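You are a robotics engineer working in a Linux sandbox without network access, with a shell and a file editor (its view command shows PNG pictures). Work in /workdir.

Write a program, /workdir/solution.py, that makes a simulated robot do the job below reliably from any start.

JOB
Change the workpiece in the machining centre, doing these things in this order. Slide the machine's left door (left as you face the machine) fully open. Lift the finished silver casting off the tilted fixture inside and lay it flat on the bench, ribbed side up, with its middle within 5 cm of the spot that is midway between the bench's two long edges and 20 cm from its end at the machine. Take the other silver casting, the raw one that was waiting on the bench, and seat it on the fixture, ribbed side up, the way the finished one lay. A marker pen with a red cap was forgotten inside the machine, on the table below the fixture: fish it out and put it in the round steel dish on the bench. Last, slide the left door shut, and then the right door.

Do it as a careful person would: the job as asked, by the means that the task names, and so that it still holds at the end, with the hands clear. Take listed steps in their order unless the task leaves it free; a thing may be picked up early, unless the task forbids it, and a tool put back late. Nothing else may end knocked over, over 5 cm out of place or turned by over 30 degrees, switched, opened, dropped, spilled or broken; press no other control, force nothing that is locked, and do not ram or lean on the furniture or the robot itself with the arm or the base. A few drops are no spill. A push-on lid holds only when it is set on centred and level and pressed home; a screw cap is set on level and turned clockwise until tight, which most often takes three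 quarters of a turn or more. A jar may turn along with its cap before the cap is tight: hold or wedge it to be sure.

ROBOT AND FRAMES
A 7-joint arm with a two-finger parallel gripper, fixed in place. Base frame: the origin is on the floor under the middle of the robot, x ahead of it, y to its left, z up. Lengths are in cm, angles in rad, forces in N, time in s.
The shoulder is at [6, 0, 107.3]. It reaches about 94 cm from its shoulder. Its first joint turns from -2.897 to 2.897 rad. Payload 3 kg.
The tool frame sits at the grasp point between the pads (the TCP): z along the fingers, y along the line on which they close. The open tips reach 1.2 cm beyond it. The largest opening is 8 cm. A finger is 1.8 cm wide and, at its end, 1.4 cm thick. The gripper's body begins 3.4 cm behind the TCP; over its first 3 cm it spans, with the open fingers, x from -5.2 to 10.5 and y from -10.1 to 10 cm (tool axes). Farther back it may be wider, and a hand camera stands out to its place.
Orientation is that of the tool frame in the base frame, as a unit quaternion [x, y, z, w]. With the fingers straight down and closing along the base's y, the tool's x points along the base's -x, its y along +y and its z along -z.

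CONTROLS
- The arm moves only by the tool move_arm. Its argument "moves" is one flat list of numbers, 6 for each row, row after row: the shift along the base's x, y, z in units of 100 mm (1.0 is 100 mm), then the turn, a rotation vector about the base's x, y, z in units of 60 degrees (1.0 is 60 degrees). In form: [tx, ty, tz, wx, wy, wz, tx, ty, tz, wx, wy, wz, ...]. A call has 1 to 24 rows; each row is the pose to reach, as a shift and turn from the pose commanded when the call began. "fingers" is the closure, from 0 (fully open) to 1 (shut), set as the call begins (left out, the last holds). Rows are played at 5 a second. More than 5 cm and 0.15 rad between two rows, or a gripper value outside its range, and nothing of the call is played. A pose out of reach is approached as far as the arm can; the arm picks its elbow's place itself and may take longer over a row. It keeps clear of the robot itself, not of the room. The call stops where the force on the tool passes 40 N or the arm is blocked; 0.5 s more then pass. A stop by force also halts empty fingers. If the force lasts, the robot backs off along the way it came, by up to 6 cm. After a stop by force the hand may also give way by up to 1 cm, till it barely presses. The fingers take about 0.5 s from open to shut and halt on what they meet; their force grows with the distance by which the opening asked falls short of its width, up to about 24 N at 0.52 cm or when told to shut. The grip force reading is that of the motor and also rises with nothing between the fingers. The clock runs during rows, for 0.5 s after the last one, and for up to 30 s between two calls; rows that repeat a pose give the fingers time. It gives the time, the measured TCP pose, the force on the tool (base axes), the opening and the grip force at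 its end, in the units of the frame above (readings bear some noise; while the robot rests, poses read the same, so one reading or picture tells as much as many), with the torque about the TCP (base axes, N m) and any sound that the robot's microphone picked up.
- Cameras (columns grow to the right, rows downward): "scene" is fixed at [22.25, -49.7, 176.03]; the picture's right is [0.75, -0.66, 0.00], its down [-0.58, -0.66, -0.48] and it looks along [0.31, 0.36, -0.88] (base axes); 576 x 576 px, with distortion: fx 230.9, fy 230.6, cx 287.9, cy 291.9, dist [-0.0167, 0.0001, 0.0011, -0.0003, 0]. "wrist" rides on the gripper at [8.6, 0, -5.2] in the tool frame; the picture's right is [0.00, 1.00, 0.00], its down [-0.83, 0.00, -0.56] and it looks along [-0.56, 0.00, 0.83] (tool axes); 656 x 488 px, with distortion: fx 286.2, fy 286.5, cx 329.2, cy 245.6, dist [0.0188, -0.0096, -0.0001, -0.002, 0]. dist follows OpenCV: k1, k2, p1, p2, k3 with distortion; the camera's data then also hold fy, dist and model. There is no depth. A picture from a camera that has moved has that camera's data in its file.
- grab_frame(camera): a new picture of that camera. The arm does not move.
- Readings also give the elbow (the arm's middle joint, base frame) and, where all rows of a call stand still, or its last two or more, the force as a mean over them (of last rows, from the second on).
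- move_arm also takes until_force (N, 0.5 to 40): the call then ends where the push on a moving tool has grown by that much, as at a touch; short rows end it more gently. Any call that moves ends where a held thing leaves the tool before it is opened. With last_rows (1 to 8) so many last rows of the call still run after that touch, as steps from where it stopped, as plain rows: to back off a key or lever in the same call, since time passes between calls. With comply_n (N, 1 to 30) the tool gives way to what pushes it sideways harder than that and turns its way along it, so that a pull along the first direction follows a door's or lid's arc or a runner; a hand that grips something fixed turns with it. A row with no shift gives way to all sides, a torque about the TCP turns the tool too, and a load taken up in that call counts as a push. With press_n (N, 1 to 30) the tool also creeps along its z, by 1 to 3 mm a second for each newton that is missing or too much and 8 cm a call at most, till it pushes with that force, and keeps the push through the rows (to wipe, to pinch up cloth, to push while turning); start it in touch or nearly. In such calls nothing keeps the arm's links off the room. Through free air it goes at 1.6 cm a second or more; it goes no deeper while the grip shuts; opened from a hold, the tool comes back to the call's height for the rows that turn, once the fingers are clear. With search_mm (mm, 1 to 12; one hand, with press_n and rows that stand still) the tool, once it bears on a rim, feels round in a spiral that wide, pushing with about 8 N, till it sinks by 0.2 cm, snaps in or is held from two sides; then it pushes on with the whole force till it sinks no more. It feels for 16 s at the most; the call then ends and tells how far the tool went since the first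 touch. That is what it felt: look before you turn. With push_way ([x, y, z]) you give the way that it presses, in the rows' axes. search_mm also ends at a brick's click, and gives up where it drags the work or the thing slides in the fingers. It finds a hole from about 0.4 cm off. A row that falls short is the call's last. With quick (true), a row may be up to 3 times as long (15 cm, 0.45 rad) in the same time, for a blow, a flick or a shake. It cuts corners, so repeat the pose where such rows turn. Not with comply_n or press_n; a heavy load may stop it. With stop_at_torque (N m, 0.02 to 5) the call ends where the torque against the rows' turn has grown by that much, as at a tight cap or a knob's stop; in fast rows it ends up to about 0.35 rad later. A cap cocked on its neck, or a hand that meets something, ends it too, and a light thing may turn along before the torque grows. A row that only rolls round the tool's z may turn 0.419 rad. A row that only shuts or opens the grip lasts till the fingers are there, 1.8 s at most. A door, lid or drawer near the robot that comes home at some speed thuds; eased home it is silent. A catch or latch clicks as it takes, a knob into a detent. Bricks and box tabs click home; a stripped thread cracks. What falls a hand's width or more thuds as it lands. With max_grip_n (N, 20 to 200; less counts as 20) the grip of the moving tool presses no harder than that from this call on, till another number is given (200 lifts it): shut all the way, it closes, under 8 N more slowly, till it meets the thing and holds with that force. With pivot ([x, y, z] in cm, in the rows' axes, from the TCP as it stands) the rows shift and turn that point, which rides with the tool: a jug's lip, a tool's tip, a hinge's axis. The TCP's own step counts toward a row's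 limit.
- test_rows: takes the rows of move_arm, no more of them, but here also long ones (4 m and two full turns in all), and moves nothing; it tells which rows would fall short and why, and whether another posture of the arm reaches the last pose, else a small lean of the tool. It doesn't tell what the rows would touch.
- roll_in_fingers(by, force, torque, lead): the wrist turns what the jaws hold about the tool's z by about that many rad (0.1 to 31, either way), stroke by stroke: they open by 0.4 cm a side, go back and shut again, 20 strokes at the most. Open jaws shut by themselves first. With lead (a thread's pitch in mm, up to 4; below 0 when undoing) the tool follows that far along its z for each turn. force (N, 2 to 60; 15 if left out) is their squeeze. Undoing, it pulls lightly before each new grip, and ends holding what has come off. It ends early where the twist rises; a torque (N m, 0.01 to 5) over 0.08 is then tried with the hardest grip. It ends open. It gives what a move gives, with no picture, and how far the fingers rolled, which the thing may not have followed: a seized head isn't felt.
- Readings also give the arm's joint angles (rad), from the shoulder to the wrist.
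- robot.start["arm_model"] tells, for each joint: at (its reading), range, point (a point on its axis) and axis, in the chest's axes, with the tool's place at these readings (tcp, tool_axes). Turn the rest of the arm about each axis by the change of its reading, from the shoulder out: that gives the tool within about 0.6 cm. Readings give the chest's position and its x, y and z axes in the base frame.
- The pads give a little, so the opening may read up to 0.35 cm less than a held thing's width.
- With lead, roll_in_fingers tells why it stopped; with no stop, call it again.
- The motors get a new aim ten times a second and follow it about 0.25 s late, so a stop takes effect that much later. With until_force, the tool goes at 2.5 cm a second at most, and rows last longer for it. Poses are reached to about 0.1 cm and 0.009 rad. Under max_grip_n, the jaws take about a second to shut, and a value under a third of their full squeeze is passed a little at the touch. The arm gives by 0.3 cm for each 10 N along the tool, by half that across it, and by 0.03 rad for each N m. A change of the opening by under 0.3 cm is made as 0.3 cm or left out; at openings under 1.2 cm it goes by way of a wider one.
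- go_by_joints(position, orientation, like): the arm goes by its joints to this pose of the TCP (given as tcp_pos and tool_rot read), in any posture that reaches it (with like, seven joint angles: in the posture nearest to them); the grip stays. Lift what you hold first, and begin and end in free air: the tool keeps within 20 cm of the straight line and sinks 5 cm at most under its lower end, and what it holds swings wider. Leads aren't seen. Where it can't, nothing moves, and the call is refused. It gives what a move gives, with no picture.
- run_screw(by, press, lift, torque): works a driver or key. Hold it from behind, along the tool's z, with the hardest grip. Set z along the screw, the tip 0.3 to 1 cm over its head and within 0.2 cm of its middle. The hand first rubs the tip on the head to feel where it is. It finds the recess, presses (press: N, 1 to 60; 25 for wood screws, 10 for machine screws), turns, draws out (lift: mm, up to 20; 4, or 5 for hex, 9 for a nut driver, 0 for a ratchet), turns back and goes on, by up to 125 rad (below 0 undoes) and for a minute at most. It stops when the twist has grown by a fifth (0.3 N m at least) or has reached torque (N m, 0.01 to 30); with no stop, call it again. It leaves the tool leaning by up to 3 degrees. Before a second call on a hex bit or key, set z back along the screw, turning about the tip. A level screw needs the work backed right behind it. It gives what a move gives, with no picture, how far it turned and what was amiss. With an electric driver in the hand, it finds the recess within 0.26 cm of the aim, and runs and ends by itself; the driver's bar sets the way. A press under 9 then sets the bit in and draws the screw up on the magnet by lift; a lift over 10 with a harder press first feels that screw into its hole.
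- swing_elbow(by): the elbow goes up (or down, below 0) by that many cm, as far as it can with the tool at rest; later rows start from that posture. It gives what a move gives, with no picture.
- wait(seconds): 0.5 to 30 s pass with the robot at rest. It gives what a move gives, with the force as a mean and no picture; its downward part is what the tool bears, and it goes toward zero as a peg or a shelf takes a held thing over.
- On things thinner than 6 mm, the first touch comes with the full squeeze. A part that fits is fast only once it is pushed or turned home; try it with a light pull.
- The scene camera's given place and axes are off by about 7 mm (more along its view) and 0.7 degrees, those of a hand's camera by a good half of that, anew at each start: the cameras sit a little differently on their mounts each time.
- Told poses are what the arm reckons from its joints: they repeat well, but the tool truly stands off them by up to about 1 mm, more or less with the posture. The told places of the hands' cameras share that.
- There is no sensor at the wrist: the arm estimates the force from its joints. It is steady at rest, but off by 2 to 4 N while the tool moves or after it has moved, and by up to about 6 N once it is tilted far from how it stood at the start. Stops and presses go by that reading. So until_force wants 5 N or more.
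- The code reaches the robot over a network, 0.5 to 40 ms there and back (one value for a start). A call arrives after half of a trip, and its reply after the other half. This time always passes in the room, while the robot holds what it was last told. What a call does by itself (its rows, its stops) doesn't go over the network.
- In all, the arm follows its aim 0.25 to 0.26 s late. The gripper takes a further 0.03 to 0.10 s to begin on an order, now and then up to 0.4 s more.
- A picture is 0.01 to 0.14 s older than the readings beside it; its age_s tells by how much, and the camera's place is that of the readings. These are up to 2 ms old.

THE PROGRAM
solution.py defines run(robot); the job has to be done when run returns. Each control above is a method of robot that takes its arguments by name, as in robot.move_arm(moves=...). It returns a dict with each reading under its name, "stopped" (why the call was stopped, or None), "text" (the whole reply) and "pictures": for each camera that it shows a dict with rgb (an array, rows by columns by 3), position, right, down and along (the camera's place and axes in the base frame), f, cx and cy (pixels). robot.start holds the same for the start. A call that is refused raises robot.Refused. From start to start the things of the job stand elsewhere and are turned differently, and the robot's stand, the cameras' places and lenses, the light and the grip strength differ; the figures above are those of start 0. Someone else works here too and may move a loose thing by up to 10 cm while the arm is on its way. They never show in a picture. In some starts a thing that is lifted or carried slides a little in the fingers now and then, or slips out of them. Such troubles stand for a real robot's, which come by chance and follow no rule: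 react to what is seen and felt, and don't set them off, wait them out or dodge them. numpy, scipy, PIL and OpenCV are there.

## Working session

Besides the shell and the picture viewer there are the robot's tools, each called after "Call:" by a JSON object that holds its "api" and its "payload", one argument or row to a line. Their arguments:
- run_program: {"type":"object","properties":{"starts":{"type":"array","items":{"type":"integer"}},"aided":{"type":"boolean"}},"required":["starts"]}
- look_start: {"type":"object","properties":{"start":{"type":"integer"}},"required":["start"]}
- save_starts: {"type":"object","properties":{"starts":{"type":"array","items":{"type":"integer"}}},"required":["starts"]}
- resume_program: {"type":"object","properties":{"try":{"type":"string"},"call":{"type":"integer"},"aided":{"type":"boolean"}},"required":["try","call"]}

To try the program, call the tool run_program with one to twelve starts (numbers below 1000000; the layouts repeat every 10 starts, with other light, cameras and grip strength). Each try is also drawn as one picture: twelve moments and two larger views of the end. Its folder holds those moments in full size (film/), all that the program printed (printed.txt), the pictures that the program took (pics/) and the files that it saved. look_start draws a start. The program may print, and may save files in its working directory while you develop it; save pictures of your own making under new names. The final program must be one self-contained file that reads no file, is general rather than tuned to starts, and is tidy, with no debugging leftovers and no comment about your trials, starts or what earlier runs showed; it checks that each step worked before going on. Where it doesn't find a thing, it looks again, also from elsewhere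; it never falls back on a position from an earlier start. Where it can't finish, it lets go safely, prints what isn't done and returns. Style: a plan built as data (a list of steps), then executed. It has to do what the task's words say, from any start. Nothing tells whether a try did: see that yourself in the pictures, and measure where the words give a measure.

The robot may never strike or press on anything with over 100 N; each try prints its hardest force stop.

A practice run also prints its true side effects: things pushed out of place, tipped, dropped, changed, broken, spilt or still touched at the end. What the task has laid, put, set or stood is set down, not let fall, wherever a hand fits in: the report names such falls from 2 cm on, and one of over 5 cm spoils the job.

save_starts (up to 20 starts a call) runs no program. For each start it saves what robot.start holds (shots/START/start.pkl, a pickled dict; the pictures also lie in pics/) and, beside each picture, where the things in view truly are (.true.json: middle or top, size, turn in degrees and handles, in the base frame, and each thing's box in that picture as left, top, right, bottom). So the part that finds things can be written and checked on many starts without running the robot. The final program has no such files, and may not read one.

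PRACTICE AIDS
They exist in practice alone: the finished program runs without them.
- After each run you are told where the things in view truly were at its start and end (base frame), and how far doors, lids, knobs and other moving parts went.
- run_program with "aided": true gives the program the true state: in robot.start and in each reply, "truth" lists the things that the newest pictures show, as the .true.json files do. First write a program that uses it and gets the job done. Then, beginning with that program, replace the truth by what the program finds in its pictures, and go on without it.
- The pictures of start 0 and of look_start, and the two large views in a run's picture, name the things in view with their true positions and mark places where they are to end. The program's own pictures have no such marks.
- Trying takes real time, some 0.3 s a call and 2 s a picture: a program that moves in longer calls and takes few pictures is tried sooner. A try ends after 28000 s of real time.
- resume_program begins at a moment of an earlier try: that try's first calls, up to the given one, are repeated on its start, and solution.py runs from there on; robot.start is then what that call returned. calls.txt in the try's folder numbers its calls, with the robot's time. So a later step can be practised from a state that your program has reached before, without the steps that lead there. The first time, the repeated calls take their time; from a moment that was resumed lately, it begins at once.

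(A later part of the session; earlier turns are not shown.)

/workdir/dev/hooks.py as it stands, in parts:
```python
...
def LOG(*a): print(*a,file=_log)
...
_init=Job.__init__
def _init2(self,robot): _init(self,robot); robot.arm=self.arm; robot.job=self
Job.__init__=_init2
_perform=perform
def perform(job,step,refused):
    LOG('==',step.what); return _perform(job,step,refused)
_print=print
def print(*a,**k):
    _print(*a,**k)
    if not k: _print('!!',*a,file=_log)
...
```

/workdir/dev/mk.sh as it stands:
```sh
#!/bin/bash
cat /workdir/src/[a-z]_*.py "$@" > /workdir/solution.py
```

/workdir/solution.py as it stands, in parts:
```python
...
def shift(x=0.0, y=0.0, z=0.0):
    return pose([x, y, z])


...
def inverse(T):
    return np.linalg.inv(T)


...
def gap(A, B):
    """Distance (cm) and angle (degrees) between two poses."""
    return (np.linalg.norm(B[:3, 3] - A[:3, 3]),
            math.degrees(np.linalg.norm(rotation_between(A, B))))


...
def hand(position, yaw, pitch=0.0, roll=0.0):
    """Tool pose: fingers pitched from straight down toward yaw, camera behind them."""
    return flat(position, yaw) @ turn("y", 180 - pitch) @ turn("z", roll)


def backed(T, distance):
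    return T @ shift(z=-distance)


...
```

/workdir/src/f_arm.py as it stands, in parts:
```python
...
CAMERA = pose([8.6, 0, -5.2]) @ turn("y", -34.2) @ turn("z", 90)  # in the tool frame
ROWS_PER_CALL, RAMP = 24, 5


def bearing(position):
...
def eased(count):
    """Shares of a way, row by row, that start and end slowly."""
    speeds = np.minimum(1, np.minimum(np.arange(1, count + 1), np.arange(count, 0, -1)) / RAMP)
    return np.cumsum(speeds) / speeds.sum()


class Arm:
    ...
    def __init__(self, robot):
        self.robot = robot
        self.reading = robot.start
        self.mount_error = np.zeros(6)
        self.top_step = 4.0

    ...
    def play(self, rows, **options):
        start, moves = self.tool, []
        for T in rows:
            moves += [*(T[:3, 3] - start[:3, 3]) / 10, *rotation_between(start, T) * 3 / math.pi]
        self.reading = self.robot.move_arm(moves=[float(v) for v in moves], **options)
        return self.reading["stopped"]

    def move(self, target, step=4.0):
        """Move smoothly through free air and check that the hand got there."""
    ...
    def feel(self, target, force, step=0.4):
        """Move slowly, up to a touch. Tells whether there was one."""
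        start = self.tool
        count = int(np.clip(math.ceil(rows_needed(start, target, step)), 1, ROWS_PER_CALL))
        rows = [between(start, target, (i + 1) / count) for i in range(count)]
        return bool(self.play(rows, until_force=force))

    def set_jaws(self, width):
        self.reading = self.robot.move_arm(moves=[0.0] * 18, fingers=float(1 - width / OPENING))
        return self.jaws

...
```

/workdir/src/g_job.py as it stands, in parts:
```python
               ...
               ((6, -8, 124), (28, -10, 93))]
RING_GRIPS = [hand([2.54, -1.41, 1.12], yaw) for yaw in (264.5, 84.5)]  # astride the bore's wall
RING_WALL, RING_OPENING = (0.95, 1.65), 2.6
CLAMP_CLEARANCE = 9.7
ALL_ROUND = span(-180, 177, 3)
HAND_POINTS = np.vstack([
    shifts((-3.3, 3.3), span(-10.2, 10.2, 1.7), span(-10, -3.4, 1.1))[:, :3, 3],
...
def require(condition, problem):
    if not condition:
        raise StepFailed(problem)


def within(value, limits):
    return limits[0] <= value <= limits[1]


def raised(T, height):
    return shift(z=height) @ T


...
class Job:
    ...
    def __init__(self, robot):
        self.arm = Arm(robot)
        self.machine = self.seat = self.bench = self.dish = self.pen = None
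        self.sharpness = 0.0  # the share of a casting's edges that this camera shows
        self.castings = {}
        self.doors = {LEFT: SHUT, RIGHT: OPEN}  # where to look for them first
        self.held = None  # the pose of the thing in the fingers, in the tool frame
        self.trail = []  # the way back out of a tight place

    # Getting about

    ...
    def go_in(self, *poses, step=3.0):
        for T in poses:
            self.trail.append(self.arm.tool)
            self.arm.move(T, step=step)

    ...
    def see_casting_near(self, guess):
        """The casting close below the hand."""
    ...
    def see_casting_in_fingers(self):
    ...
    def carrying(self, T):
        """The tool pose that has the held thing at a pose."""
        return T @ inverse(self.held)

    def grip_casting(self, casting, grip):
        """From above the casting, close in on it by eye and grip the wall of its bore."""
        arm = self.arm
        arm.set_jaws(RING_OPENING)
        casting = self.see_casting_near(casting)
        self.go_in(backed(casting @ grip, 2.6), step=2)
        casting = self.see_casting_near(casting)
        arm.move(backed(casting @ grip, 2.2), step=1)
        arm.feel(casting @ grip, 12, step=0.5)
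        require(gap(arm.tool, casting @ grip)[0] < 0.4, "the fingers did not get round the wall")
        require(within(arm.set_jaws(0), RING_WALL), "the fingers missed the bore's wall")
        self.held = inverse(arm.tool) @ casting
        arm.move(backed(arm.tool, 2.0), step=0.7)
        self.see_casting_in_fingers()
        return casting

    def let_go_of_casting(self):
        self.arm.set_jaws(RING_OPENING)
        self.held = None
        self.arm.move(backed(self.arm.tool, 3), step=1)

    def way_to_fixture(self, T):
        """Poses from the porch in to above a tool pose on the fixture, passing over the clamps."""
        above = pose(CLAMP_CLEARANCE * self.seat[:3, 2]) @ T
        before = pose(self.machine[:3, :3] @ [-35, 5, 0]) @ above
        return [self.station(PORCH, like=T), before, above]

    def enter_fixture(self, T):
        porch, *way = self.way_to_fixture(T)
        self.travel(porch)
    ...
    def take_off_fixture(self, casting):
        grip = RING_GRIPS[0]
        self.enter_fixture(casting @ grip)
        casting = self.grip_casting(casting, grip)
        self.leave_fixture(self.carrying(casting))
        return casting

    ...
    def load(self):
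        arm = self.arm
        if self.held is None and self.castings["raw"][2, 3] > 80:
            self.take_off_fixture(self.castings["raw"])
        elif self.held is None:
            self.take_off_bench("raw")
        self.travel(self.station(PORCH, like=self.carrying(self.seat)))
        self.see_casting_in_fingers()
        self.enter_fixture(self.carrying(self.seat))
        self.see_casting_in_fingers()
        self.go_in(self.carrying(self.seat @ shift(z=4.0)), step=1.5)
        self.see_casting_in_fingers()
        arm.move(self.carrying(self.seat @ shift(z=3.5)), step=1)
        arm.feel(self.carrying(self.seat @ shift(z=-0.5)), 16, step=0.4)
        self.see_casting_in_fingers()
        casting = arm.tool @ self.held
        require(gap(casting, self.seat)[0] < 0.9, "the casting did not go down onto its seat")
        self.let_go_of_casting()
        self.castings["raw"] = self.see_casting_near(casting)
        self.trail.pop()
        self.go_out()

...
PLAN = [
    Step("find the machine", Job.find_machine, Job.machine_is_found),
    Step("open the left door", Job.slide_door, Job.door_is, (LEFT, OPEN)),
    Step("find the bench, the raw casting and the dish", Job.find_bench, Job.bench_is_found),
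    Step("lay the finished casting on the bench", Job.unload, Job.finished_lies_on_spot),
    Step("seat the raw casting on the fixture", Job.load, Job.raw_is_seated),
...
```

View /workdir/start0/pics/000_scene.png

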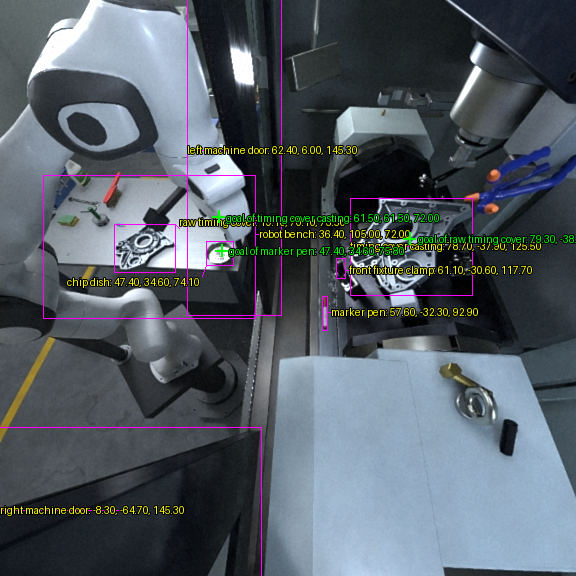

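```bash
cd /workdir; cat dev/e9.py; cat dev/lib.py; cat dev/sheet.py; cut -c1-200 runs/012_start0/log.txt | sed -n 1,110p
```

```text
def run(robot):
    robot=Spy(robot); a=Arm(robot); robot.arm=a; a.mount_error=np.array([0.33,-0.47,-0.74,0,0,0])
    C=flat([19.1,70.1,73.5],-135); a.set_jaws(2.6)
    for e,angles in ((0,(10,20,30,35,40,45,50,0)),(0,(-10,-20,-30,-35,-40,-45,-50,0))):
        G=hand([2.54,-1.41+e,0.9],264.5)
        a.top_step=4; a.move(backed(C@G,9)); v=a.look(); C,_=search_casting(v,C[:3,3],5,0,heading(C[:3,0])+span(-21,21,3)); C,q=casting_near(v,C,0.8); a.move(backed(C@G,2.6)); C,q=settle_casting(a.look(),C)
        a.feel(backed(C@G,-0.6),8,0.3); a.rest()
        if e==0: a.reading=robot.move_arm(moves=[0.]*24,fingers=1.0,max_grip_n=80)
        a.set_jaws(0); T0=a.tool; held=h0=inverse(T0)@C; print('grip',apply(inverse(C),T0[:3,3]),a.jaws,a.reading['grasp_force'])
        a.top_step=1.5; a.move(raised(T0,3),0.5); up=raised(pose(-8*toward(bearing(T0[:3,3])))@T0,18); a.move(up)
        for ang in (0,)+angles:
            a.move(up@turn('y',ang)); v=a.look(); T,q=settle_casting(v,a.tool@held)
            if q<0.6: T,q=casting_in_fingers(v,a.tool,held)
            held=inverse(a.tool)@T; print(ang,'slope',round(math.degrees(math.asin(T[2,1])),1),six(held@inverse(h0)),round(q,2),a.jaws)
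            if a.jaws<0.8: return
        C=flat([19.1,70.1,73.5],-135); a.move(raised(C@inverse(held),3)); a.feel(raised(C@inverse(held),-1),14); a.set_jaws(2.6); a.move(raised(a.tool,5))
import pickle,sys,glob,json,time
for f in sorted(glob.glob('/workdir/src/[a-z]_*.py')): exec(compile(open(f).read(),f,'exec'))
np.set_printoptions(precision=2,suppress=True,linewidth=170)
L=lambda f:pickle.load(open('/workdir/runs/'+f+'.pkl','rb'))
def six(D): return np.r_[D[:3,3],np.degrees(rotation_between(np.eye(4),D))]
CAL=pickle.load(open('/workdir/dev/cal.pkl','rb'))
def MF(r):
    c=L(r+'/w005')['truth']['timing cover casting']['centre']
    return flat([c[0],c[1],0],-45)@shift(-82.45,-28.85)
def V(r,i):
    p=L(r+'/w%03d'%i); return View(p,p['width']).corrected(CAL[r][1] if r in CAL else p['mount'])
def ortho(v,T,half,ppc):
    g=(np.arange(int(2*half*ppc))+0.5)/ppc-half
    X,Y=np.meshgrid(g,-g); P=apply(T,np.dstack([X,Y,0*X]))
    return v.sample(v.rgb,v.project(P))
def show(S,name='a'): cv2.imwrite('/workdir/v/%s.png'%name,np.clip(S,0,255)[:,:,::-1].astype(np.uint8))
import sys,pickle,numpy as np,cv2
# sheet.py out cols scale files...
out,cols,sc=sys.argv[1],int(sys.argv[2]),float(sys.argv[3]); ims=[]
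g=1.0
for f in sys.argv[4:]:
    if f.startswith('g='): g=float(f[2:]); continue
    im=pickle.load(open(f,'rb'))['rgb'][:,:,::-1] if f.endswith('pkl') else cv2.imread(f)
    im=(255*(im/255.)**g).astype(np.uint8)
    im=cv2.resize(im,None,fx=sc,fy=sc,interpolation=cv2.INTER_CUBIC if sc>1 else cv2.INTER_AREA)
    cv2.putText(im,f.split('/')[-1][:-4],(4,14),0,0.5,(0,255,255),1); ims.append(im)
h=max(i.shape[0] for i in ims); w=max(i.shape[1] for i in ims)
S=np.zeros((h*((len(ims)+cols-1)//cols),w*cols,3),np.uint8)
for k,i in enumerate(ims): S[k//cols*h:k//cols*h+i.shape[0],k%cols*w:k%cols*w+i.shape[1]]=i
cv2.imwrite(out,S)
== find the machine
  #1 move_ t=1.1 [34.25, -15.48, 143.31] F [0.1, 0.1, 0.0] w 8.01 q [-0.21 -0.48 -0.16  1.57 -0.08  2.05 -0.4 ] el [ -2.   0. 139.]  
  #2 move_ t=2.8 [25.24, -10.54, 147.28] F [1.9, 0.7, 0.2] w 8.01 q [-0.36 -0.63 -0.05  1.53 -0.04  2.24  0.07] el [ -5.   4. 138.]  
  #3 move_ t=5.1 [23.56, -17.48, 152.62] F [-1.9, 2.0, -0.4] w 8.01 q [-0.15 -1.01 -0.11  1.89 -0.46  1.55  0.37] el [-16.   3. 131.]  
  #4 wait t=6.1 [23.48, -17.52, 152.62] F [-0.9, 1.2, -1.6] w 8.01 q [-0.15 -1.01 -0.11  1.89 -0.46  1.55  0.37] el [-16.   3. 131.]  
  #5 picture
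    > search_casting T[ 79.87 -38.77 125.5 ] yaw -135.0 tilt 35.0 | 0.56
    > casting_near T[ 79.11 -38.39 125.86] yaw -134.8 tilt 34.6 | 0.83
  #6 move_ t=8.8 [27.46, -21.73, 152.46] F [-1.3, 0.7, 0.8] w 8.01 q [ 0.11 -1.   -0.33  1.84 -0.36  1.45  0.01] el [-16.  -5. 131.]  
  #7 wait t=9.8 [27.46, -21.73, 152.45] F [-0.5, 0.6, 2.2] w 8.01 q [ 0.11 -1.   -0.33  1.85 -0.36  1.45  0.01] el [-16.  -5. 131.]  
  #8 picture
  #9 move_ t=11.2 [33.36, -35.26, 150.92] F [0.0, 1.7, -0.3] w 8.01 q [ 0.38 -0.75 -0.82  1.49 -0.05  1.5   0.11] el [ -8. -12. 134.]  
  #10 wait t=12.2 [33.34, -35.24, 150.93] F [1.2, 1.0, -1.1] w 8.01 q [ 0.38 -0.75 -0.82  1.49 -0.05  1.5   0.11] el [ -8. -12. 134.]  
  #11 picture
  #12 move_ t=14.6 [37.11, -26.62, 150.88] F [-0.9, 0.6, -0.5] w 8.01 q [ 0.28 -0.84 -0.45  1.83 -0.61  1.28 -0.52] el [-11.  -9. 134.]  
  #13 wait t=15.6 [37.12, -26.57, 150.86] F [-1.2, -0.4, -0.8] w 8.01 q [ 0.28 -0.84 -0.45  1.83 -0.61  1.28 -0.52] el [-11.  -9. 134.]  
  #14 picture
    > survey T[38.16 -8.77  0.  ] yaw -44.9 tilt 0.0 | [ 0.33 -0.47 -0.74 -0.   -0.   -0.  ] | 0.84
  #15 move_ t=18.7 [23.53, -17.54, 152.53] F [-0.4, 0.1, 0.2] w 8.01 q [-0.13 -1.01 -0.11  1.89 -0.48  1.56  0.39] el [-16.   2. 131.]  
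== open the left door
  #16 move_ t=20.8 [33.38, 4.46, 140.29] F [-1.3, -1.5, 0.3] w 8.01 q [-0.05 -1.09  0.33  2.3  -0.45  1.35  0.95] el [-18.   4. 129.]  
  #17 wait t=21.8 [33.36, 4.44, 140.32] F [-1.4, -1.4, 0.2] w 8.01 q [-0.05 -1.09  0.33  2.29 -0.45  1.35  0.94] el [-18.   4. 129.]  
  #18 picture
    > find_door 0.10 | 0.65
  #19 move_ t=23.1 [33.36, 4.44, 140.32] F [-1.3, -1.4, 0.3] w 5.5 q [-0.05 -1.09  0.33  2.29 -0.45  1.35  0.94] el [-18.   4. 129.]  
  #20 move_ t=24.1 [36.01, 1.95, 140.75] F [-1.2, 0.4, -2.5] w 5.5 q [-0.04 -1.1   0.29  2.41 -0.67  1.14  1.04] el [-19.   3. 129.]  
  #21 move_ t=26.5 [42.5, -4.44, 136.54] F [0.3, 0.3, -1.3] w 5.5 q [-0.08 -0.98  0.15  2.49 -0.83  0.91  1.12] el [-16.   3. 132.]  
  #22 move_ t=28.0 [42.43, -4.5, 136.54] F [-2.6, -1.0, -2.0] w 2.2 q [-0.08 -0.98  0.15  2.49 -0.83  0.91  1.12] el [-16.   3. 132.]  
  #23 move_ t=33.0 [72.41, 25.28, 136.56] F [1.2, -4.8, 4.4] w 2.2 q [-0.02  0.08  0.48  1.61 -1.04  0.68  1.18] el [ 16.   4. 138.]  
  #24 move_ t=36.2 [74.29, 27.13, 136.56] F [-2.8, -0.2, 2.5] w 2.2 q [ 0.    0.17  0.48  1.52 -1.05  0.67  1.14] el [ 18.   4. 137.] stopped in row 13: the force on the tool changed by as much as was
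  #25 move_ t=38.2 [74.35, 27.19, 136.46] F [-1.8, 1.0, 0.6] w 5.5 q [ 0.    0.17  0.48  1.51 -1.05  0.67  1.14] el [ 18.   4. 137.]  
  #26 move_ t=39.7 [65.34, 28.14, 140.72] F [0.2, 0.2, 1.1] w 5.5 q [ 0.01 -0.09  0.49  1.71 -0.89  0.7   1.09] el [ 10.   4. 139.]  
  #27 move_ t=40.6 [61.44, 28.87, 140.23] F [-0.7, -0.4, -0.2] w 5.5 q [ 0.06 -0.14  0.48  1.69 -0.61  0.89  0.9 ] el [  8.   4. 140.]  
  #28 wait t=41.6 [61.5, 28.81, 140.31] F [-0.7, 0.4, 0.5] w 5.5 q [ 0.06 -0.14  0.48  1.68 -0.61  0.9   0.9 ] el [  9.   4. 140.]  
  #29 picture
    > find_door 44.85 | 0.64
== find the bench, the raw casting and the dish
  #30 move_ t=44.2 [41.5, 41.47, 111.98] F [0.8, 0.0, 0.4] w 5.5 q [ 0.31 -0.04  0.55  1.99  0.02  1.19  0.29] el [ 10.   6. 139.]  
  #31 swing t=45.0 [41.53, 41.47, 111.97] F [0.4, 0.4, -0.4] w 5.5 q [ 0.31 -0.04  0.55  1.99  0.02  1.19  0.29] el [ 10.   6. 139.]  
  #32 move_ t=46.7 [33.01, 43.06, 125.82] F [0.1, -0.2, -0.6] w 5.5 q [ 0.38 -0.27  0.56  1.86  0.12  1.4   0.21] el [  3.   3. 140.]  
  #33 wait t=47.7 [33.06, 43.06, 125.8] F [0.5, 0.1, 0.3] w 5.5 q [ 0.38 -0.27  0.56  1.86  0.12  1.4   0.21] el [  3.   3. 140.]  
  #34 picture
    > find_bench T[75.59 47.67 72.  ] yaw -44.9 tilt 0.0 | 0.42
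    > search_casting T[19.19 69.99 73.5 ] yaw -135.0 tilt 0.0 | 0.52
    > casting_near T[19.03 70.12 73.41] yaw -134.9 tilt 0.3 | 0.85
    > find_dish T[47.33 34.6  72.  ] yaw -44.9 tilt 0.0 | 0.62
== lay the finished casting on the bench
  #35 move_ t=53.6 [45.2, 15.26, 135.09] F [0.8, -0.3, -0.4] w 5.5 q [ 0.58 -0.34 -0.15  1.7  -0.05  1.78 -2.72] el [  4.  -3. 140.]  
  #36 swing t=54.5 [45.2, 15.28, 135.05] F [0.8, -0.1, -0.6] w 5.5 q [ 0.58 -0.34 -0.15  1.7  -0.05  1.78 -2.71] el [  4.  -3. 140.]  
  #37 move_ t=56.8 [50.31, -6.13, 133.5] F [-0.6, -0.2, -0.3] w 5.5 q [ 0.25 -0.59 -0.16  2.12 -0.58  1.24 -2.06] el [ -4.  -4. 138.]  
  #38 move_ t=59.7 [71.76, -34.47, 133.62] F [-0.4, 0.8, -0.9] w 5.5 q [-0.02  0.37 -0.57  1.17  0.04  1.07 -2.78] el [ 24.  -5. 134.]  
  #39 move_ t=61.0 [71.78, -34.43, 133.6] F [0.9, 1.4, -2.2] w 2.6 q [-0.02  0.37 -0.57  1.17  0.04  1.07 -2.77] el [ 24.  -5. 134.]  
  #40 wait t=62.0 [71.79, -34.43, 133.6] F [0.8, 1.2, -2.0] w 2.6 q [-0.02  0.37 -0.57  1.17  0.04  1.07 -2.77] el [ 24.  -5. 134.]  
  #41 picture
    > settle_casting T[ 78.65 -37.8  125.53] yaw -135.0 tilt 34.9 | 0.80
  #42 move_ t=63.4 [74.54, -37.29, 127.77] F [0.0, -0.7, 0.1] w 2.6 q [-0.09  0.48 -0.55  1.15  0.09  0.97 -2.8 ] el [ 26.  -6. 132.]  
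  #43 wait t=64.4 [74.54, -37.25, 127.74] F [-0.1, -0.3, 0.4] w 2.6 q [-0.09  0.48 -0.55  1.16  0.09  0.97 -2.8 ] el [ 26.  -6. 132.]  
  #44 picture
    > settle_casting T[ 78.63 -37.78 125.53] yaw -134.9 tilt 34.9 | 0.79
  #45 move_ t=65.2 [74.69, -37.47, 127.45] F [0.6, -0.1, 0.0] w 2.6 q [-0.09  0.49 -0.54  1.15  0.1   0.97 -2.8 ] el [ 27.  -6. 132.]  
  #46 move_ t=66.7 [75.48, -38.29, 125.67] F [-0.6, -1.0, -0.1] w 2.6 q [-0.11  0.53 -0.53  1.14  0.12  0.95 -2.8 ] el [ 28.  -7. 131.]  
  #47 move_ t=68.0 [75.52, -38.26, 125.69] F [0.1, 0.7, -0.2] w 1.32 q [-0.11  0.53 -0.53  1.14  0.12  0.94 -2.79] el [ 28.  -7. 131.]  
      truth: timing cover casting [78.0, -37.5, 126.3] -136.0 40
  #48 move_ t=69.2 [74.76, -37.77, 126.63] F [3.8, -4.7, -8.9] w 1.3 q [-0.1   0.5  -0.54  1.16  0.1   0.96 -2.78] el [ 27.  -6. 132.]  
  #49 wait t=70.2 [74.76, -37.77, 126.63] F [3.8, -4.8, -8.8] w 1.3 q [-0.1   0.5  -0.54  1.16  0.1   0.96 -2.78] el [ 27.  -6. 132.]  
  #50 picture
    > settle_casting T[ 77.85 -37.23 126.5 ] yaw -134.6 tilt 35.4 | 0.32
    > casting_in_fingers T[ 77.93 -37.4  126.33] yaw -135.6 tilt 39.6 | 0.75
      truth: timing cover casting [74.7, -33.7, 133.2] -129.0 17
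  #51 move_ t=73.8 [71.44, -34.08, 134.65] F [-0.4, 1.5, -13.6] w 1.23 q [-0.11  0.43 -0.51  1.    0.1   1.24 -2.79] el [ 25.  -6. 133.]  
      truth: timing cover casting [53.6, -5.7, 132.3] -130.0 16
  #52 move_ t=77.5 [50.28, -5.99, 133.79] F [-1.5, -0.7, -11.1] w 1.23 q [ 0.24 -0.56 -0.16  2.06 -0.48  1.28 -2.11] el [ -3.  -4. 138.]  
      truth: timing cover casting [46.2, 17.9, 132.5] -77.0 14
  #53 move_ t=81.2 [45.22, 15.28, 134.94] F [0.7, 1.3, -11.8] w 1.19 q [ 0.55 -0.34 -0.13  1.71 -0.04  1.77 -2.7 ] el [  4.  -2. 140.]  
    > landing T[60.75 61.03 73.5 ] yaw -151.9 tilt 0.0 | 1
      truth: timing cover casting [24.0, 12.8, 58.4] 34.0 107
      truth: chip dish [45.9, 34.2, 76.9] -107.0 41
  #54 move_ t=83.2 [43.14, 29.8, 122.37] F [0.7, 0.6, 1.6] w 0.0 q [ 0.55 -0.27  0.11  1.97  0.03  1.44 -1.8 ] el [  5.   1. 140.] stopped in row 6: the held thing left the tool; the commanded pose is
!! Trouble with 'lay the finished casting on the bench': stopped in row 6: the held thing left the tool; the commanded pose is now the measured one.
    > landing T[60.75 61.03 73.5 ] yaw -151.9 tilt 0.0 | 1
      truth: timing cover casting [28.2, 4.3, 5.2] 154.0 13
      truth: chip dish [46.5, 36.1, 74.1] -107.0 0
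  #55 move_ t=85.0 [41.65, 41.41, 112.05] F [1.7, 0.3, 0.4] w 0.0 q [ 0.58 -0.04  0.27  1.99  0.01  1.19 -1.08] el [ 10.   6. 139.]  heard: thud, thud, thud, thud
  #56 swing t=85.8 [41.66, 41.41, 112.0] F [1.1, -0.1, 1.0] w 0.0 q [ 0.58 -0.04  0.27  1.99  0.01  1.19 -1.08] el [ 10.   6. 139.]  
  #57 move_ t=88.8 [57.86, 61.09, 88.94] F [0.2, 0.5, 0.0] w 0.0 q [ 0.72  1.05  0.24  0.93 -0.14  1.11 -1.04] el [ 28.  22. 116.]  
  #58 wait t=89.9 [57.89, 61.08, 88.98] F [0.4, 0.5, 0.2] w 0.0 q [ 0.72  1.05  0.24  0.93 -0.14  1.11 -1.04] el [ 28.  22. 116.]  
  #59 picture
!! Trouble with 'lay the finished casting on the bench': the casting is no longer in the fingers.
  #60 move_ t=92.0 [57.9, 61.09, 88.89] F [0.8, 0.6, -1.1] w 1.3 q [ 0.72  1.05  0.24  0.93 -0.14  1.11 -1.04] el [ 28.  22. 116.]  
  #61 move_ t=95.3 [41.51, 41.37, 112.0] F [-0.1, 0.3, -1.7] w 1.3 q [ 0.28 -0.05  0.57  1.99  0.04  1.19 -2.79] el [ 10.   6. 139.]  
  #62 swing t=96.1 [41.54, 41.47, 112.03] F [0.8, 0.9, -1.5] w 1.3 q [ 0.28 -0.05  0.57  1.99  0.03  1.19 -2.79] el [ 10.   6. 139.]  
  #63 move_ t=98.4 [45.21, 15.26, 135.02] F [0.5, 0.9, -1.2] w 1.3 q [ 0.09 -0.35  0.21  1.7   0.07  1.78 -2.84] el [  3.   1. 140.]  
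  #64 swing t=99.2 [45.22, 15.27, 134.99] F [2.1, 1.2, -0.7] w 1.3 q [ 0.09 -0.35  0.21  1.7   0.07  1.78 -2.83] el [  3.   1. 140.]  
  #65 move_ t=101.5 [50.31, -6.19, 133.61] F [-1.7, 0.6, -0.7] w 1.3 q [-0.21 -0.59  0.16  2.14 -0.34  1.14 -2.25] el [ -4.   4. 138.]  
  #66 move_ t=104.6 [71.66, -34.35, 133.44] F [0.3, -0.4, -1.3] w 1.3 q [-0.36  0.32 -0.11  1.18 -0.18  1.07 -2.68] el [ 22.  -7. 135.]  
  #67 move_ t=105.9 [71.66, -34.33, 133.56] F [-1.0, -0.4, -1.6] w 2.6 q [-0.36  0.32 -0.11  1.17 -0.18  1.07 -2.68] el [ 22.  -7. 135.]  
  #68 wait t=106.9 [71.66, -34.33, 133.56] F [-0.9, -0.2, -1.4] w 2.6 q [-0.36  0.32 -0.11  1.17 -0.18  1.07 -2.68] el [ 22.  -7. 135.]  
  #69 picture
    > settle_casting T[ 78.63 -37.8  125.53] yaw -134.9 tilt 34.4 | 0.22
    > casting_near T[ 78.94 -39.3  125.71] yaw -136.1 tilt 35.4 | 0.24
!! Trouble with 'lay the finished casting on the bench': the casting is not where it was seen.
  #70 move_ t=112.5 [50.34, -6.22, 133.63] F [-0.5, 0.1, -0.5] w 2.6 q [-0.2  -0.59  0.15  2.13 -0.34  1.14 -2.25] el [ -4.   3. 138.]  
  #71 move_ t=116.6 [45.18, 15.27, 135.04] F [-0.4, -0.2, 0.5] w 2.6 q [ 0.11 -0.35  0.2   1.7   0.06  1.78 -2.82] el [  3.   1. 140.]  
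  #72 move_ t=117.3 [45.27, 15.31, 134.91] F [0.7, -0.2, -0.2] w 2.6 q [ 0.11 -0.34  0.19  1.7   0.07  1.78 -2.83] el [  3.   1. 140.]  
  #73 swing t=118.2 [45.23, 15.29, 134.92] F [0.4, -0.6, 0.3] w 2.6 q [ 0.11 -0.34  0.19  1.7   0.07  1.78 -2.83] el [  3.   1. 140.]  
  #74 move_ t=120.5 [50.36, -6.11, 133.61] F [0.6, 2.7, -0.7] w 2.6 q [-0.2  -0.59  0.15  2.13 -0.34  1.14 -2.24] el [ -4.   3. 138.]  
  #75 move_ t=124.1 [71.56, -34.41, 133.74] F [-0.8, 0.1, -0.4] w 2.6 q [-0.35  0.32 -0.12  1.17 -0.17  1.07 -2.68] el [ 22.  -7. 135.]  
  #76 move_ t=126.0 [71.59, -34.4, 133.58] F [-0.5, 0.0, -0.4] w 2.6 q [-0.35  0.32 -0.12  1.18 -0.17  1.07 -2.68] el [ 22.  -7. 135.]  
  #77 wait t=127.0 [71.58, -34.4, 133.61] F [-0.4, -0.1, -0.3] w 2.6 q [-0.35  0.32 -0.12  1.18 -0.17  1.07 -2.68] el [ 22.  -7. 135.]  
  #78 picture
```

```bash
cd /workdir; python3 dev/sheet.py v/a.png 2 1 g=0.7 runs/012_start0/w041.pkl runs/012_start0/w069.pkl runs/012_start0/w044.pkl runs/012_start0/w050.pkl; cut -c1-200 runs/014_start0/log.txt | sed -n 1,30p
```

```text
  #1 move_ t=49.0 [33.06, 43.06, 125.81] F [0.4, 0.2, 0.2] w 2.6 0.0 q [ 0.4 -0.3  0.6  1.9  0.1  1.4  0.2]  
  #2 move_ t=53.2 [16.3, 69.3, 83.38] F [0.2, -1.1, 0.5] w 2.6 0.0 q [ 0.9  0.9  0.6  1.5 -0.6  0.9 -0.5]  
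  #3 wait t=54.2 [16.33, 69.28, 83.39] F [0.2, -1.2, 0.6] w 2.6 0.1 q [ 0.9  0.9  0.6  1.5 -0.6  0.9 -0.5]  
  #4 picture
    > search_casting T[19.04 69.99 73.5 ] yaw -136.0 tilt 0.0 | 0.39
    > casting_near T[19.06 70.07 73.55] yaw -135.0 tilt 0.4 | 0.80
  #5 move_ t=56.4 [16.28, 69.29, 77.02] F [1.7, 2.0, 0.1] w 2.6 0.0 q [ 1.   1.   0.6  1.5 -0.7  0.8 -0.5]  
  #6 wait t=57.4 [16.27, 69.3, 77.06] F [1.8, 2.0, 0.0] w 2.6 0.1 q [ 1.   1.   0.6  1.5 -0.7  0.8 -0.5]  
  #7 picture
    > settle_casting T[19.04 70.11 73.57] yaw -135.0 tilt 0.4 | 0.79
  #8 move_ t=60.4 [16.3, 69.31, 74.41] F [1.9, 0.3, 0.7] w 2.6 0.1 q [ 1.   1.1  0.6  1.5 -0.7  0.8 -0.5] row 11: the force on the tool changed b 
  #9 wait t=61.4 [16.3, 69.31, 74.41] F [1.8, 0.4, -0.1] w 2.6 0.1 q [ 1.   1.1  0.6  1.5 -0.7  0.8 -0.5]  
  #10 move_ t=63.0 [16.3, 69.31, 74.43] F [1.2, 0.0, 1.2] w 1.3 24.3 q [ 1.   1.1  0.6  1.5 -0.7  0.8 -0.5]  
  #11 move_ t=64.1 [16.3, 69.31, 74.43] F [1.3, 0.2, 1.3] w 1.3 23.9 q [ 1.   1.1  0.6  1.5 -0.7  0.8 -0.5]  
!! grip [ 2.51 -1.38  0.85] 1.3 23.9
  #12 move_ t=66.7 [16.27, 69.26, 77.39] F [0.2, -0.5, -13.3] w 1.28 24.6 q [ 0.9  1.   0.6  1.5 -0.7  0.9 -0.5]  
  #13 move_ t=70.5 [15.06, 61.37, 92.39] F [0.7, 1.7, -14.0] w 1.3 23.4 q [ 0.7  0.5  0.8  1.9 -0.5  0.9 -0.5]  
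  #14 move_ t=72.0 [15.13, 61.44, 92.46] F [1.3, -0.4, -15.6] w 1.3 24.4 q [ 0.7  0.5  0.8  1.9 -0.5  0.9 -0.5]  
  #15 wait t=73.0 [15.14, 61.44, 92.46] F [1.3, -0.4, -15.8] w 1.3 23.8 q [ 0.7  0.5  0.8  1.9 -0.5  0.9 -0.5]  
  #16 picture
    > settle_casting T[17.88 62.28 91.62] yaw -134.5 tilt 0.6 | 0.73
!! 0 slope 0.2 [-0.01 -0.01 -0.03 -0.37  0.12 -0.53] 0.73 1.3
  #17 move_ t=75.0 [15.1, 61.41, 92.42] F [1.1, -0.7, -14.1] w 1.28 23.9 q [ 0.8  0.6  0.7  1.8 -0.6  1.1 -0.5]  
  #18 wait t=76.0 [15.08, 61.4, 92.43] F [1.0, -0.7, -14.0] w 1.3 23.9 q [ 0.8  0.6  0.7  1.8 -0.6  1.1 -0.5]  
  #19 picture
    > settle_casting T[17.91 62.14 91.75] yaw -134.6 tilt 10.0 | 0.72
!! 10 slope 9.8 [-0.02 -0.02  0.   -0.19  0.15 -0.52] 0.72 1.3
  #20 move_ t=78.0 [15.15, 61.46, 92.39] F [1.6, 0.4, -12.9] w 1.28 23.7 q [ 0.9  0.6  0.7  1.7 -0.6  1.3 -0.4]  
  #21 wait t=79.0 [15.18, 61.44, 92.4] F [0.7, -0.3, -12.2] w 1.3 24.3 q [ 0.9  0.6  0.7  1.7 -0.6  1.3 -0.4]  
  #22 picture
```

View /workdir/v/a.png

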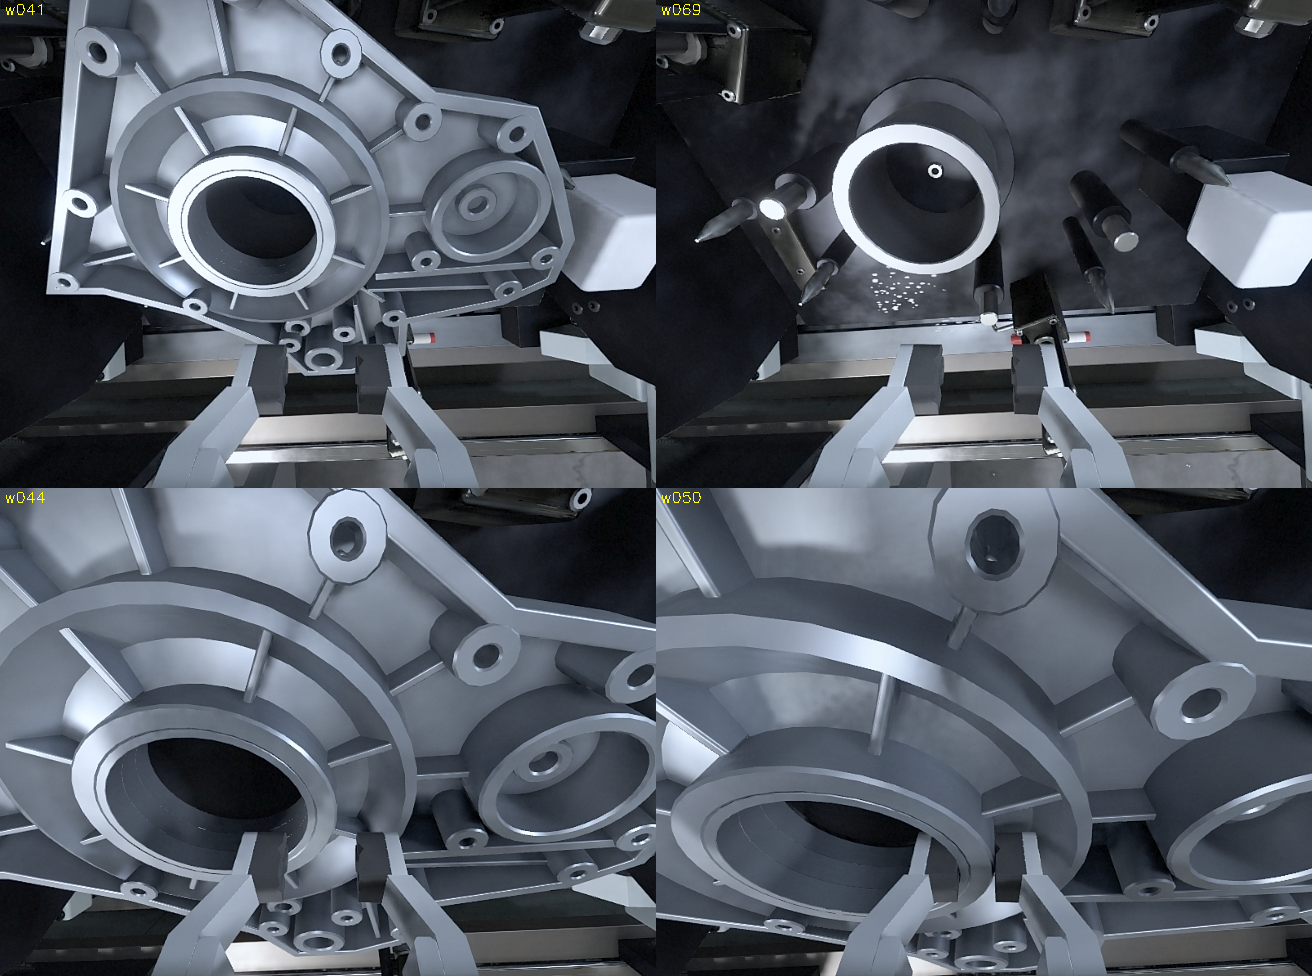

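```bash
cd /workdir; cat dev/e8.py; cut -c1-170 runs/013_start0/log.txt | sed -n 1,50p; tail -5 runs/013_start0/calls.txt | cut -c1-200
```

```text
def run(robot):
    robot=Spy(robot); a=Arm(robot); robot.arm=a; a.mount_error=np.array([0.33,-0.47,-0.74,0,0,0])
    F=flat([78.7,-37.9,125.5],-135)@turn('x',35)
    loc=lambda: (apply(inverse(F),a.tool[:3,3]), F[:3,:3].T@a.force, a.jaws)
    G=lambda z,r=4.47: F@hand([*(np.array(BORE)+r*toward(-5.5)[:2]),z],264.5)
    print('start',*loc())
    print(a.feel(G(-1.5),10,step=0.3)); a.rest(); print('open 2.6',*loc())
    a.move(G(1.2),step=0.5); a.set_jaws(1.8)
    print(a.feel(G(-1.5),10,step=0.3)); a.rest(); print('open 1.8',*loc())
    a.look()
    a.move(G(1.2),step=0.5); a.set_jaws(0); a.rest(); print('shut',*loc())
    for z in span(1.1,-1.0,-0.15):
        a.robot.move_arm
        a.reading=robot.move_arm(moves=[*map(float,F[:3,2]*-0.015),0,0,0]); a.rest(); print('  push',*loc())
        if (F[:3,:3].T@a.force)[2]>34 or a.reading['stopped']: break
!! start [ 2.57 -1.54  1.3 ] [ 1.13  0.17 -0.24] 2.6
  #1 move_ t=68.2 [75.69, -38.43, 125.38] F [-2.0, 2.2, 1.8] w 2.62 q [-0.12  0.54 -0.53  1.13  0.12  0.94 -2.8 ] el [ 28.  -7. 131.] stopped in row 5: the force on the t
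!! True
  #2 wait t=69.2 [75.69, -38.43, 125.38] F [-1.7, 1.5, 1.3] w 2.62 q [-0.12  0.54 -0.53  1.13  0.12  0.94 -2.8 ] el [ 28.  -7. 131.]  
!! open 2.6 [ 2.5  -1.51  0.91] [ 0.14 -1.11  2.36] 2.62
  #3 move_ t=69.9 [75.66, -38.42, 125.67] F [-1.2, 0.6, -2.2] w 2.6 q [-0.12  0.53 -0.52  1.14  0.12  0.93 -2.81] el [ 28.  -7. 131.]  
  #4 move_ t=71.2 [75.63, -38.46, 125.66] F [0.3, 1.0, -1.4] w 1.78 q [-0.12  0.53 -0.52  1.14  0.12  0.93 -2.81] el [ 28.  -7. 131.]  
  #5 move_ t=72.7 [75.71, -38.44, 125.41] F [-0.3, 0.3, -0.7] w 1.8 q [-0.12  0.53 -0.52  1.14  0.12  0.93 -2.8 ] el [ 27.  -7. 131.] stopped in row 5: the force on the t
!! True
  #6 wait t=73.7 [75.66, -38.55, 125.46] F [0.1, -0.8, 1.0] w 1.78 q [-0.12  0.53 -0.52  1.14  0.12  0.93 -2.81] el [ 27.  -7. 131.]  
!! open 1.8 [ 2.61 -1.41  0.94] [0.49 1.09 0.45] 1.78
  #7 wait t=74.7 [75.65, -38.54, 125.45] F [-0.9, -0.8, 1.2] w 1.8 q [-0.12  0.53 -0.52  1.14  0.12  0.93 -2.81] el [ 27.  -7. 131.]  
  #8 picture
  #9 move_ t=75.5 [75.64, -38.39, 125.59] F [0.8, -1.4, -0.4] w 1.78 q [-0.13  0.54 -0.52  1.12  0.12  0.95 -2.81] el [ 28.  -7. 131.]  
  #10 move_ t=76.8 [75.65, -38.39, 125.59] F [-0.1, -0.7, 0.1] w 1.32 q [-0.12  0.53 -0.52  1.13  0.12  0.95 -2.8 ] el [ 28.  -7. 131.]  
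  #11 wait t=77.8 [75.65, -38.39, 125.59] F [-0.1, -0.6, 0.1] w 1.32 q [-0.12  0.53 -0.52  1.13  0.12  0.95 -2.8 ] el [ 28.  -7. 131.]  
!! shut [ 2.5  -1.43  1.11] [ 0.49  0.35 -0.12] 1.32
  #12 move_ t=78.5 [75.65, -38.39, 125.59] F [-3.4, 1.6, 0.8] w 1.32 q [-0.13  0.54 -0.52  1.13  0.12  0.95 -2.8 ] el [ 28.  -7. 131.]  
  #13 wait t=79.5 [75.65, -38.39, 125.59] F [-3.3, 1.6, 0.6] w 1.32 q [-0.13  0.54 -0.52  1.13  0.12  0.95 -2.8 ] el [ 28.  -7. 131.]  
!!   push [ 2.5  -1.43  1.11] [ 1.2  -2.49  2.48] 1.32
  #14 move_ t=80.2 [75.65, -38.39, 125.59] F [-5.9, 3.6, 1.4] w 1.3 q [-0.13  0.54 -0.52  1.12  0.12  0.95 -2.8 ] el [ 28.  -7. 131.]  
  #15 wait t=81.2 [75.65, -38.39, 125.59] F [-6.0, 3.5, 1.6] w 1.3 q [-0.13  0.54 -0.52  1.12  0.12  0.95 -2.8 ] el [ 28.  -7. 131.]  
!!   push [ 2.5  -1.43  1.11] [ 1.77 -4.58  5.16] 1.3
  #16 move_ t=82.0 [75.65, -38.4, 125.59] F [-5.6, 3.4, 3.0] w 1.3 q [-0.13  0.54 -0.52  1.12  0.12  0.95 -2.79] el [ 28.  -7. 131.]  
  #17 wait t=83.0 [75.65, -38.4, 125.59] F [-4.3, 2.7, 3.0] w 1.3 q [-0.13  0.54 -0.52  1.12  0.12  0.95 -2.79] el [ 28.  -7. 131.]  
!!   push [ 2.51 -1.43  1.11] [ 1.13 -2.33  5.3 ] 1.3
  #18 move_ t=83.7 [75.66, -38.4, 125.59] F [-7.0, 4.5, 5.8] w 1.3 q [-0.13  0.54 -0.52  1.12  0.12  0.95 -2.79] el [ 28.  -7. 131.]  
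  #19 wait t=84.7 [75.66, -38.4, 125.59] F [-7.0, 4.6, 5.7] w 1.3 q [-0.13  0.54 -0.52  1.12  0.12  0.95 -2.79] el [ 28.  -7. 131.]  
!!   push [ 2.5  -1.42  1.1 ] [ 1.7  -3.45  9.37] 1.3
  #20 move_ t=85.4 [75.66, -38.4, 125.59] F [-9.8, 6.7, 6.7] w 1.3 q [-0.13  0.54 -0.52  1.12  0.12  0.95 -2.79] el [ 28.  -7. 131.]  
  #21 wait t=86.4 [75.66, -38.4, 125.59] F [-9.6, 6.7, 6.3] w 1.3 q [-0.13  0.54 -0.52  1.12  0.12  0.95 -2.79] el [ 28.  -7. 131.]  
!!   push [ 2.5  -1.42  1.1 ] [ 2.05 -5.83 11.77] 1.3
  #22 move_ t=87.2 [75.66, -38.4, 125.59] F [-12.4, 8.7, 7.3] w 1.3 q [-0.13  0.54 -0.52  1.12  0.12  0.95 -2.79] el [ 28.  -7. 131.]  
  #23 wait t=88.2 [75.66, -38.4, 125.59] F [-12.5, 8.6, 7.3] w 1.3 q [-0.13  0.54 -0.52  1.12  0.12  0.95 -2.79] el [ 28.  -7. 131.]  
!!   push [ 2.5  -1.42  1.1 ] [ 2.76 -8.03 14.54] 1.3
  #24 move_ t=88.9 [75.66, -38.4, 125.59] F [-15.3, 10.5, 7.8] w 1.3 q [-0.13  0.54 -0.52  1.12  0.12  0.95 -2.8 ] el [ 28.  -7. 131.]  
  #25 wait t=89.9 [75.66, -38.4, 125.59] F [-15.2, 10.5, 8.0] w 1.3 q [-0.13  0.54 -0.52  1.12  0.12  0.95 -2.8 ] el [ 28.  -7. 131.]  
!!   push [ 2.5  -1.42  1.1 ] [  3.32 -10.3   16.98] 1.3
  #26 move_ t=90.6 [75.74, -38.46, 125.57] F [-13.2, 12.9, 7.5] w 1.3 q [-0.13  0.54 -0.51  1.12  0.12  0.95 -2.8 ] el [ 28.  -7. 131.]  
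  #27 wait t=91.6 [75.75, -38.47, 125.55] F [-14.7, 12.2, 7.8] w 1.32 q [-0.13  0.54 -0.52  1.12  0.12  0.94 -2.8 ] el [ 28.  -7. 131.]  
!!   push [ 2.49 -1.35  1.01] [  1.77 -11.11  17.3 ] 1.32
  #28 move_ t=92.3 [75.77, -38.49, 125.52] F [-15.8, 12.1, 9.4] w 1.32 q [-0.13  0.54 -0.51  1.12  0.12  0.94 -2.81] el [ 28.  -7. 131.]  
  #29 wait t=93.3 [75.8, -38.5, 125.52] F [-15.9, 11.6, 9.5] w 1.32 q [-0.13  0.54 -0.51  1.12  0.12  0.94 -2.81] el [ 28.  -7. 131.]  
!!   push [ 2.47 -1.32  0.95] [  3.04 -10.48  18.94] 1.32
  #30 move_ t=94.1 [75.81, -38.52, 125.5] F [-18.1, 14.3, 9.7] w 1.32 q [-0.13  0.55 -0.51  1.12  0.12  0.94 -2.81] el [ 28.  -7. 131.]  
  #31 wait t=95.1 [75.81, -38.52, 125.49] F [-18.2, 14.6, 9.5] w 1.32 q [-0.13  0.55 -0.51  1.12  0.12  0.94 -2.81] el [ 28.  -7. 131.]  
!!   push [ 2.48 -1.32  0.91] [  2.55 -13.55  21.08] 1.32
  #32 move_ t=95.8 [75.82, -38.52, 125.49] F [-16.0, 14.6, 11.7] w 1.32 q [-0.13  0.55 -0.51  1.12  0.12  0.94 -2.81] el [ 28.  -7. 131.]  
  #33 wait t=96.8 [75.82, -38.52, 125.49] F [-16.3, 15.3, 12.0] w 1.32 q [-0.13  0.55 -0.51  1.12  0.12  0.94 -2.81] el [ 28.  -7. 131.]  
!!   push [ 2.47 -1.31  0.91] [  0.71 -11.42  22.65] 1.32
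83 100.3 s wait
84 101.0 s move_arm
85 102.0 s wait
86 102.7 s move_arm
87 103.7 s wait
```

```bash
cd /workdir; python3 - <<'EOF'
import re
p='src/g_job.py'; s=open(p).read()
s=s.replace('''RING_GRIPS = [hand([2.54, -1.41, 1.12], yaw)''','''RING_GRIPS = [hand([2.54, -1.41, 0.9], yaw)''')
s=s.replace('''CLAMP_CLEARANCE = 9.7
''','''CLAMP_CLEARANCE = 9.7
SAG = 0.9  # how far the arm gives when it takes up a casting's weight
''')
old=s[s.index('    def grip_casting(self, casting, grip):'):s.index('    def way_to_fixture(self, T):')]
new='''    def grip_casting(self, casting, grip):
        """From above the casting, close in on it by eye and grip the whole wall of its bore."""
        arm = self.arm
        arm.set_jaws(RING_OPENING)
        casting = self.see_casting_near(casting)
        self.go_in(backed(casting @ grip, 2.8), step=2)
        casting = self.see_casting_near(casting)
        arm.move(backed(casting @ grip, 2.4), step=1)
        arm.feel(backed(casting @ grip, -0.6), 8, step=0.3)
        require(gap(arm.tool, casting @ grip)[0] < 0.4, "the fingers did not get round the wall")
        require(within(arm.set_jaws(0), RING_WALL), "the fingers missed the bore's wall")
        self.held, arm.top_step = inverse(arm.tool) @ casting, LOADED_STEP
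        return casting

    def lift_casting(self, height):
        """Take the casting's weight before it moves, so that it does not drag on guide pins."""
        start = self.arm.tool
        rows = [raised(start, SAG * t) for t in (1 / 3, 2 / 3, 1)]
        rows += [backed(rows[-1], height * t) for t in eased(16)]
        stopped = self.arm.play(rows)
        require(not stopped, stopped)
        self.see_casting_in_fingers()

    def let_go_of_casting(self):
        self.arm.set_jaws(RING_OPENING)
        self.held, self.arm.top_step = None, FREE_STEP
        self.arm.move(backed(self.arm.tool, 3), step=1)

'''
s=s.replace(old,new)
s=s.replace('''        casting = self.grip_casting(casting, grip)
        self.leave_fixture''','''        casting = self.grip_casting(casting, grip)
        self.lift_casting(6)
        self.leave_fixture''')
s=s.replace('''        self.trail = []
        self.arm.move(backed(self.arm.tool, 18), step=2)''','''        self.trail = []
        self.lift_casting(3)
        self.arm.move(raised(self.arm.tool, 15))''')
s=s.replace('''        self.go_in(self.carrying(self.seat @ shift(z=4.0)), step=1.5)
        self.see_casting_in_fingers()
        arm.move(self.carrying(self.seat @ shift(z=3.5)), step=1)
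        arm.feel(self.carrying(self.seat @ shift(z=-0.5)), 16, step=0.4)''','''        self.go_in(self.carrying(self.seat @ shift(y=0.15, z=5.0)), step=1.5)
        self.see_casting_in_fingers()
        arm.move(self.carrying(self.seat @ shift(y=0.15, z=4.5)), step=1)
        arm.feel(self.carrying(self.seat @ shift(y=0.15, z=-0.8)), 16, step=0.4)''')
open(p,'w').write(s)
p='src/f_arm.py'; s=open(p).read()
s=s.replace('ROWS_PER_CALL, RAMP = 24, 5\n','ROWS_PER_CALL, RAMP = 24, 5\nFREE_STEP, LOADED_STEP = 4.0, 1.8  # cm a row at most\n').replace('self.top_step = 4.0','self.top_step = FREE_STEP')
open(p,'w').write(s)
p='dev/hooks.py'; s=open(p).read()
s=s.replace('''    LOG('==',step.what); return _perform(job,step,refused)''','''    LOG('==',step.what,'| call',job.arm.robot.n+CALL0)
    st={k:v for k,v in job.__dict__.items() if k!='arm'}; st['_mount']=job.arm.mount_error; st['_call']=job.arm.robot.n+CALL0
    _pk.dump(st,open('state%d.pkl'%ALL.index(step),'wb'))
    return _perform(job,step,refused)
ALL=list(PLAN); CALL0=0; STATE=None''')
s=s.replace('''def _init2(self,robot): _init(self,robot); robot.arm=self.arm; robot.job=self''','''def _init2(self,robot):
    _init(self,robot); robot.arm=self.arm; robot.job=self
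    if STATE:
        self.__dict__.update(STATE); self.arm.mount_error=STATE['_mount']''')
s=s.replace("s.n=0;","s.n=0;")
open(p,'w').write(s)
EOF
cat > dev/res.py <<'EOF'
# res.py run first [last]: writes dev/r.py to resume at PLAN[first]
import sys,pickle,base64
run,k=sys.argv[1],int(sys.argv[2]); last=int(sys.argv[3]) if len(sys.argv)>3 else 99
b=open('/workdir/runs/%s/state%d.pkl'%(run,k),'rb').read()
import re
call=[int(l.split()[-1]) for l in open('/workdir/runs/%s/log.txt'%run) if l.startswith('==')]
st=pickle.loads(b)
open('/workdir/dev/r.py','w').write('import base64\nSTATE=_pk.loads(base64.b64decode(%r)); CALL0=%d\nPLAN=PLAN[%d:%d]\n'%(base64.b64encode(b),st['_call'],k,last+1))
print('resume at call',st['_call'])
EOF
cd dev && ./mk.sh hooks.py && python3 -c "import ast;ast.parse(open('/workdir/solution.py').read())"
```

```text
(no output)
```

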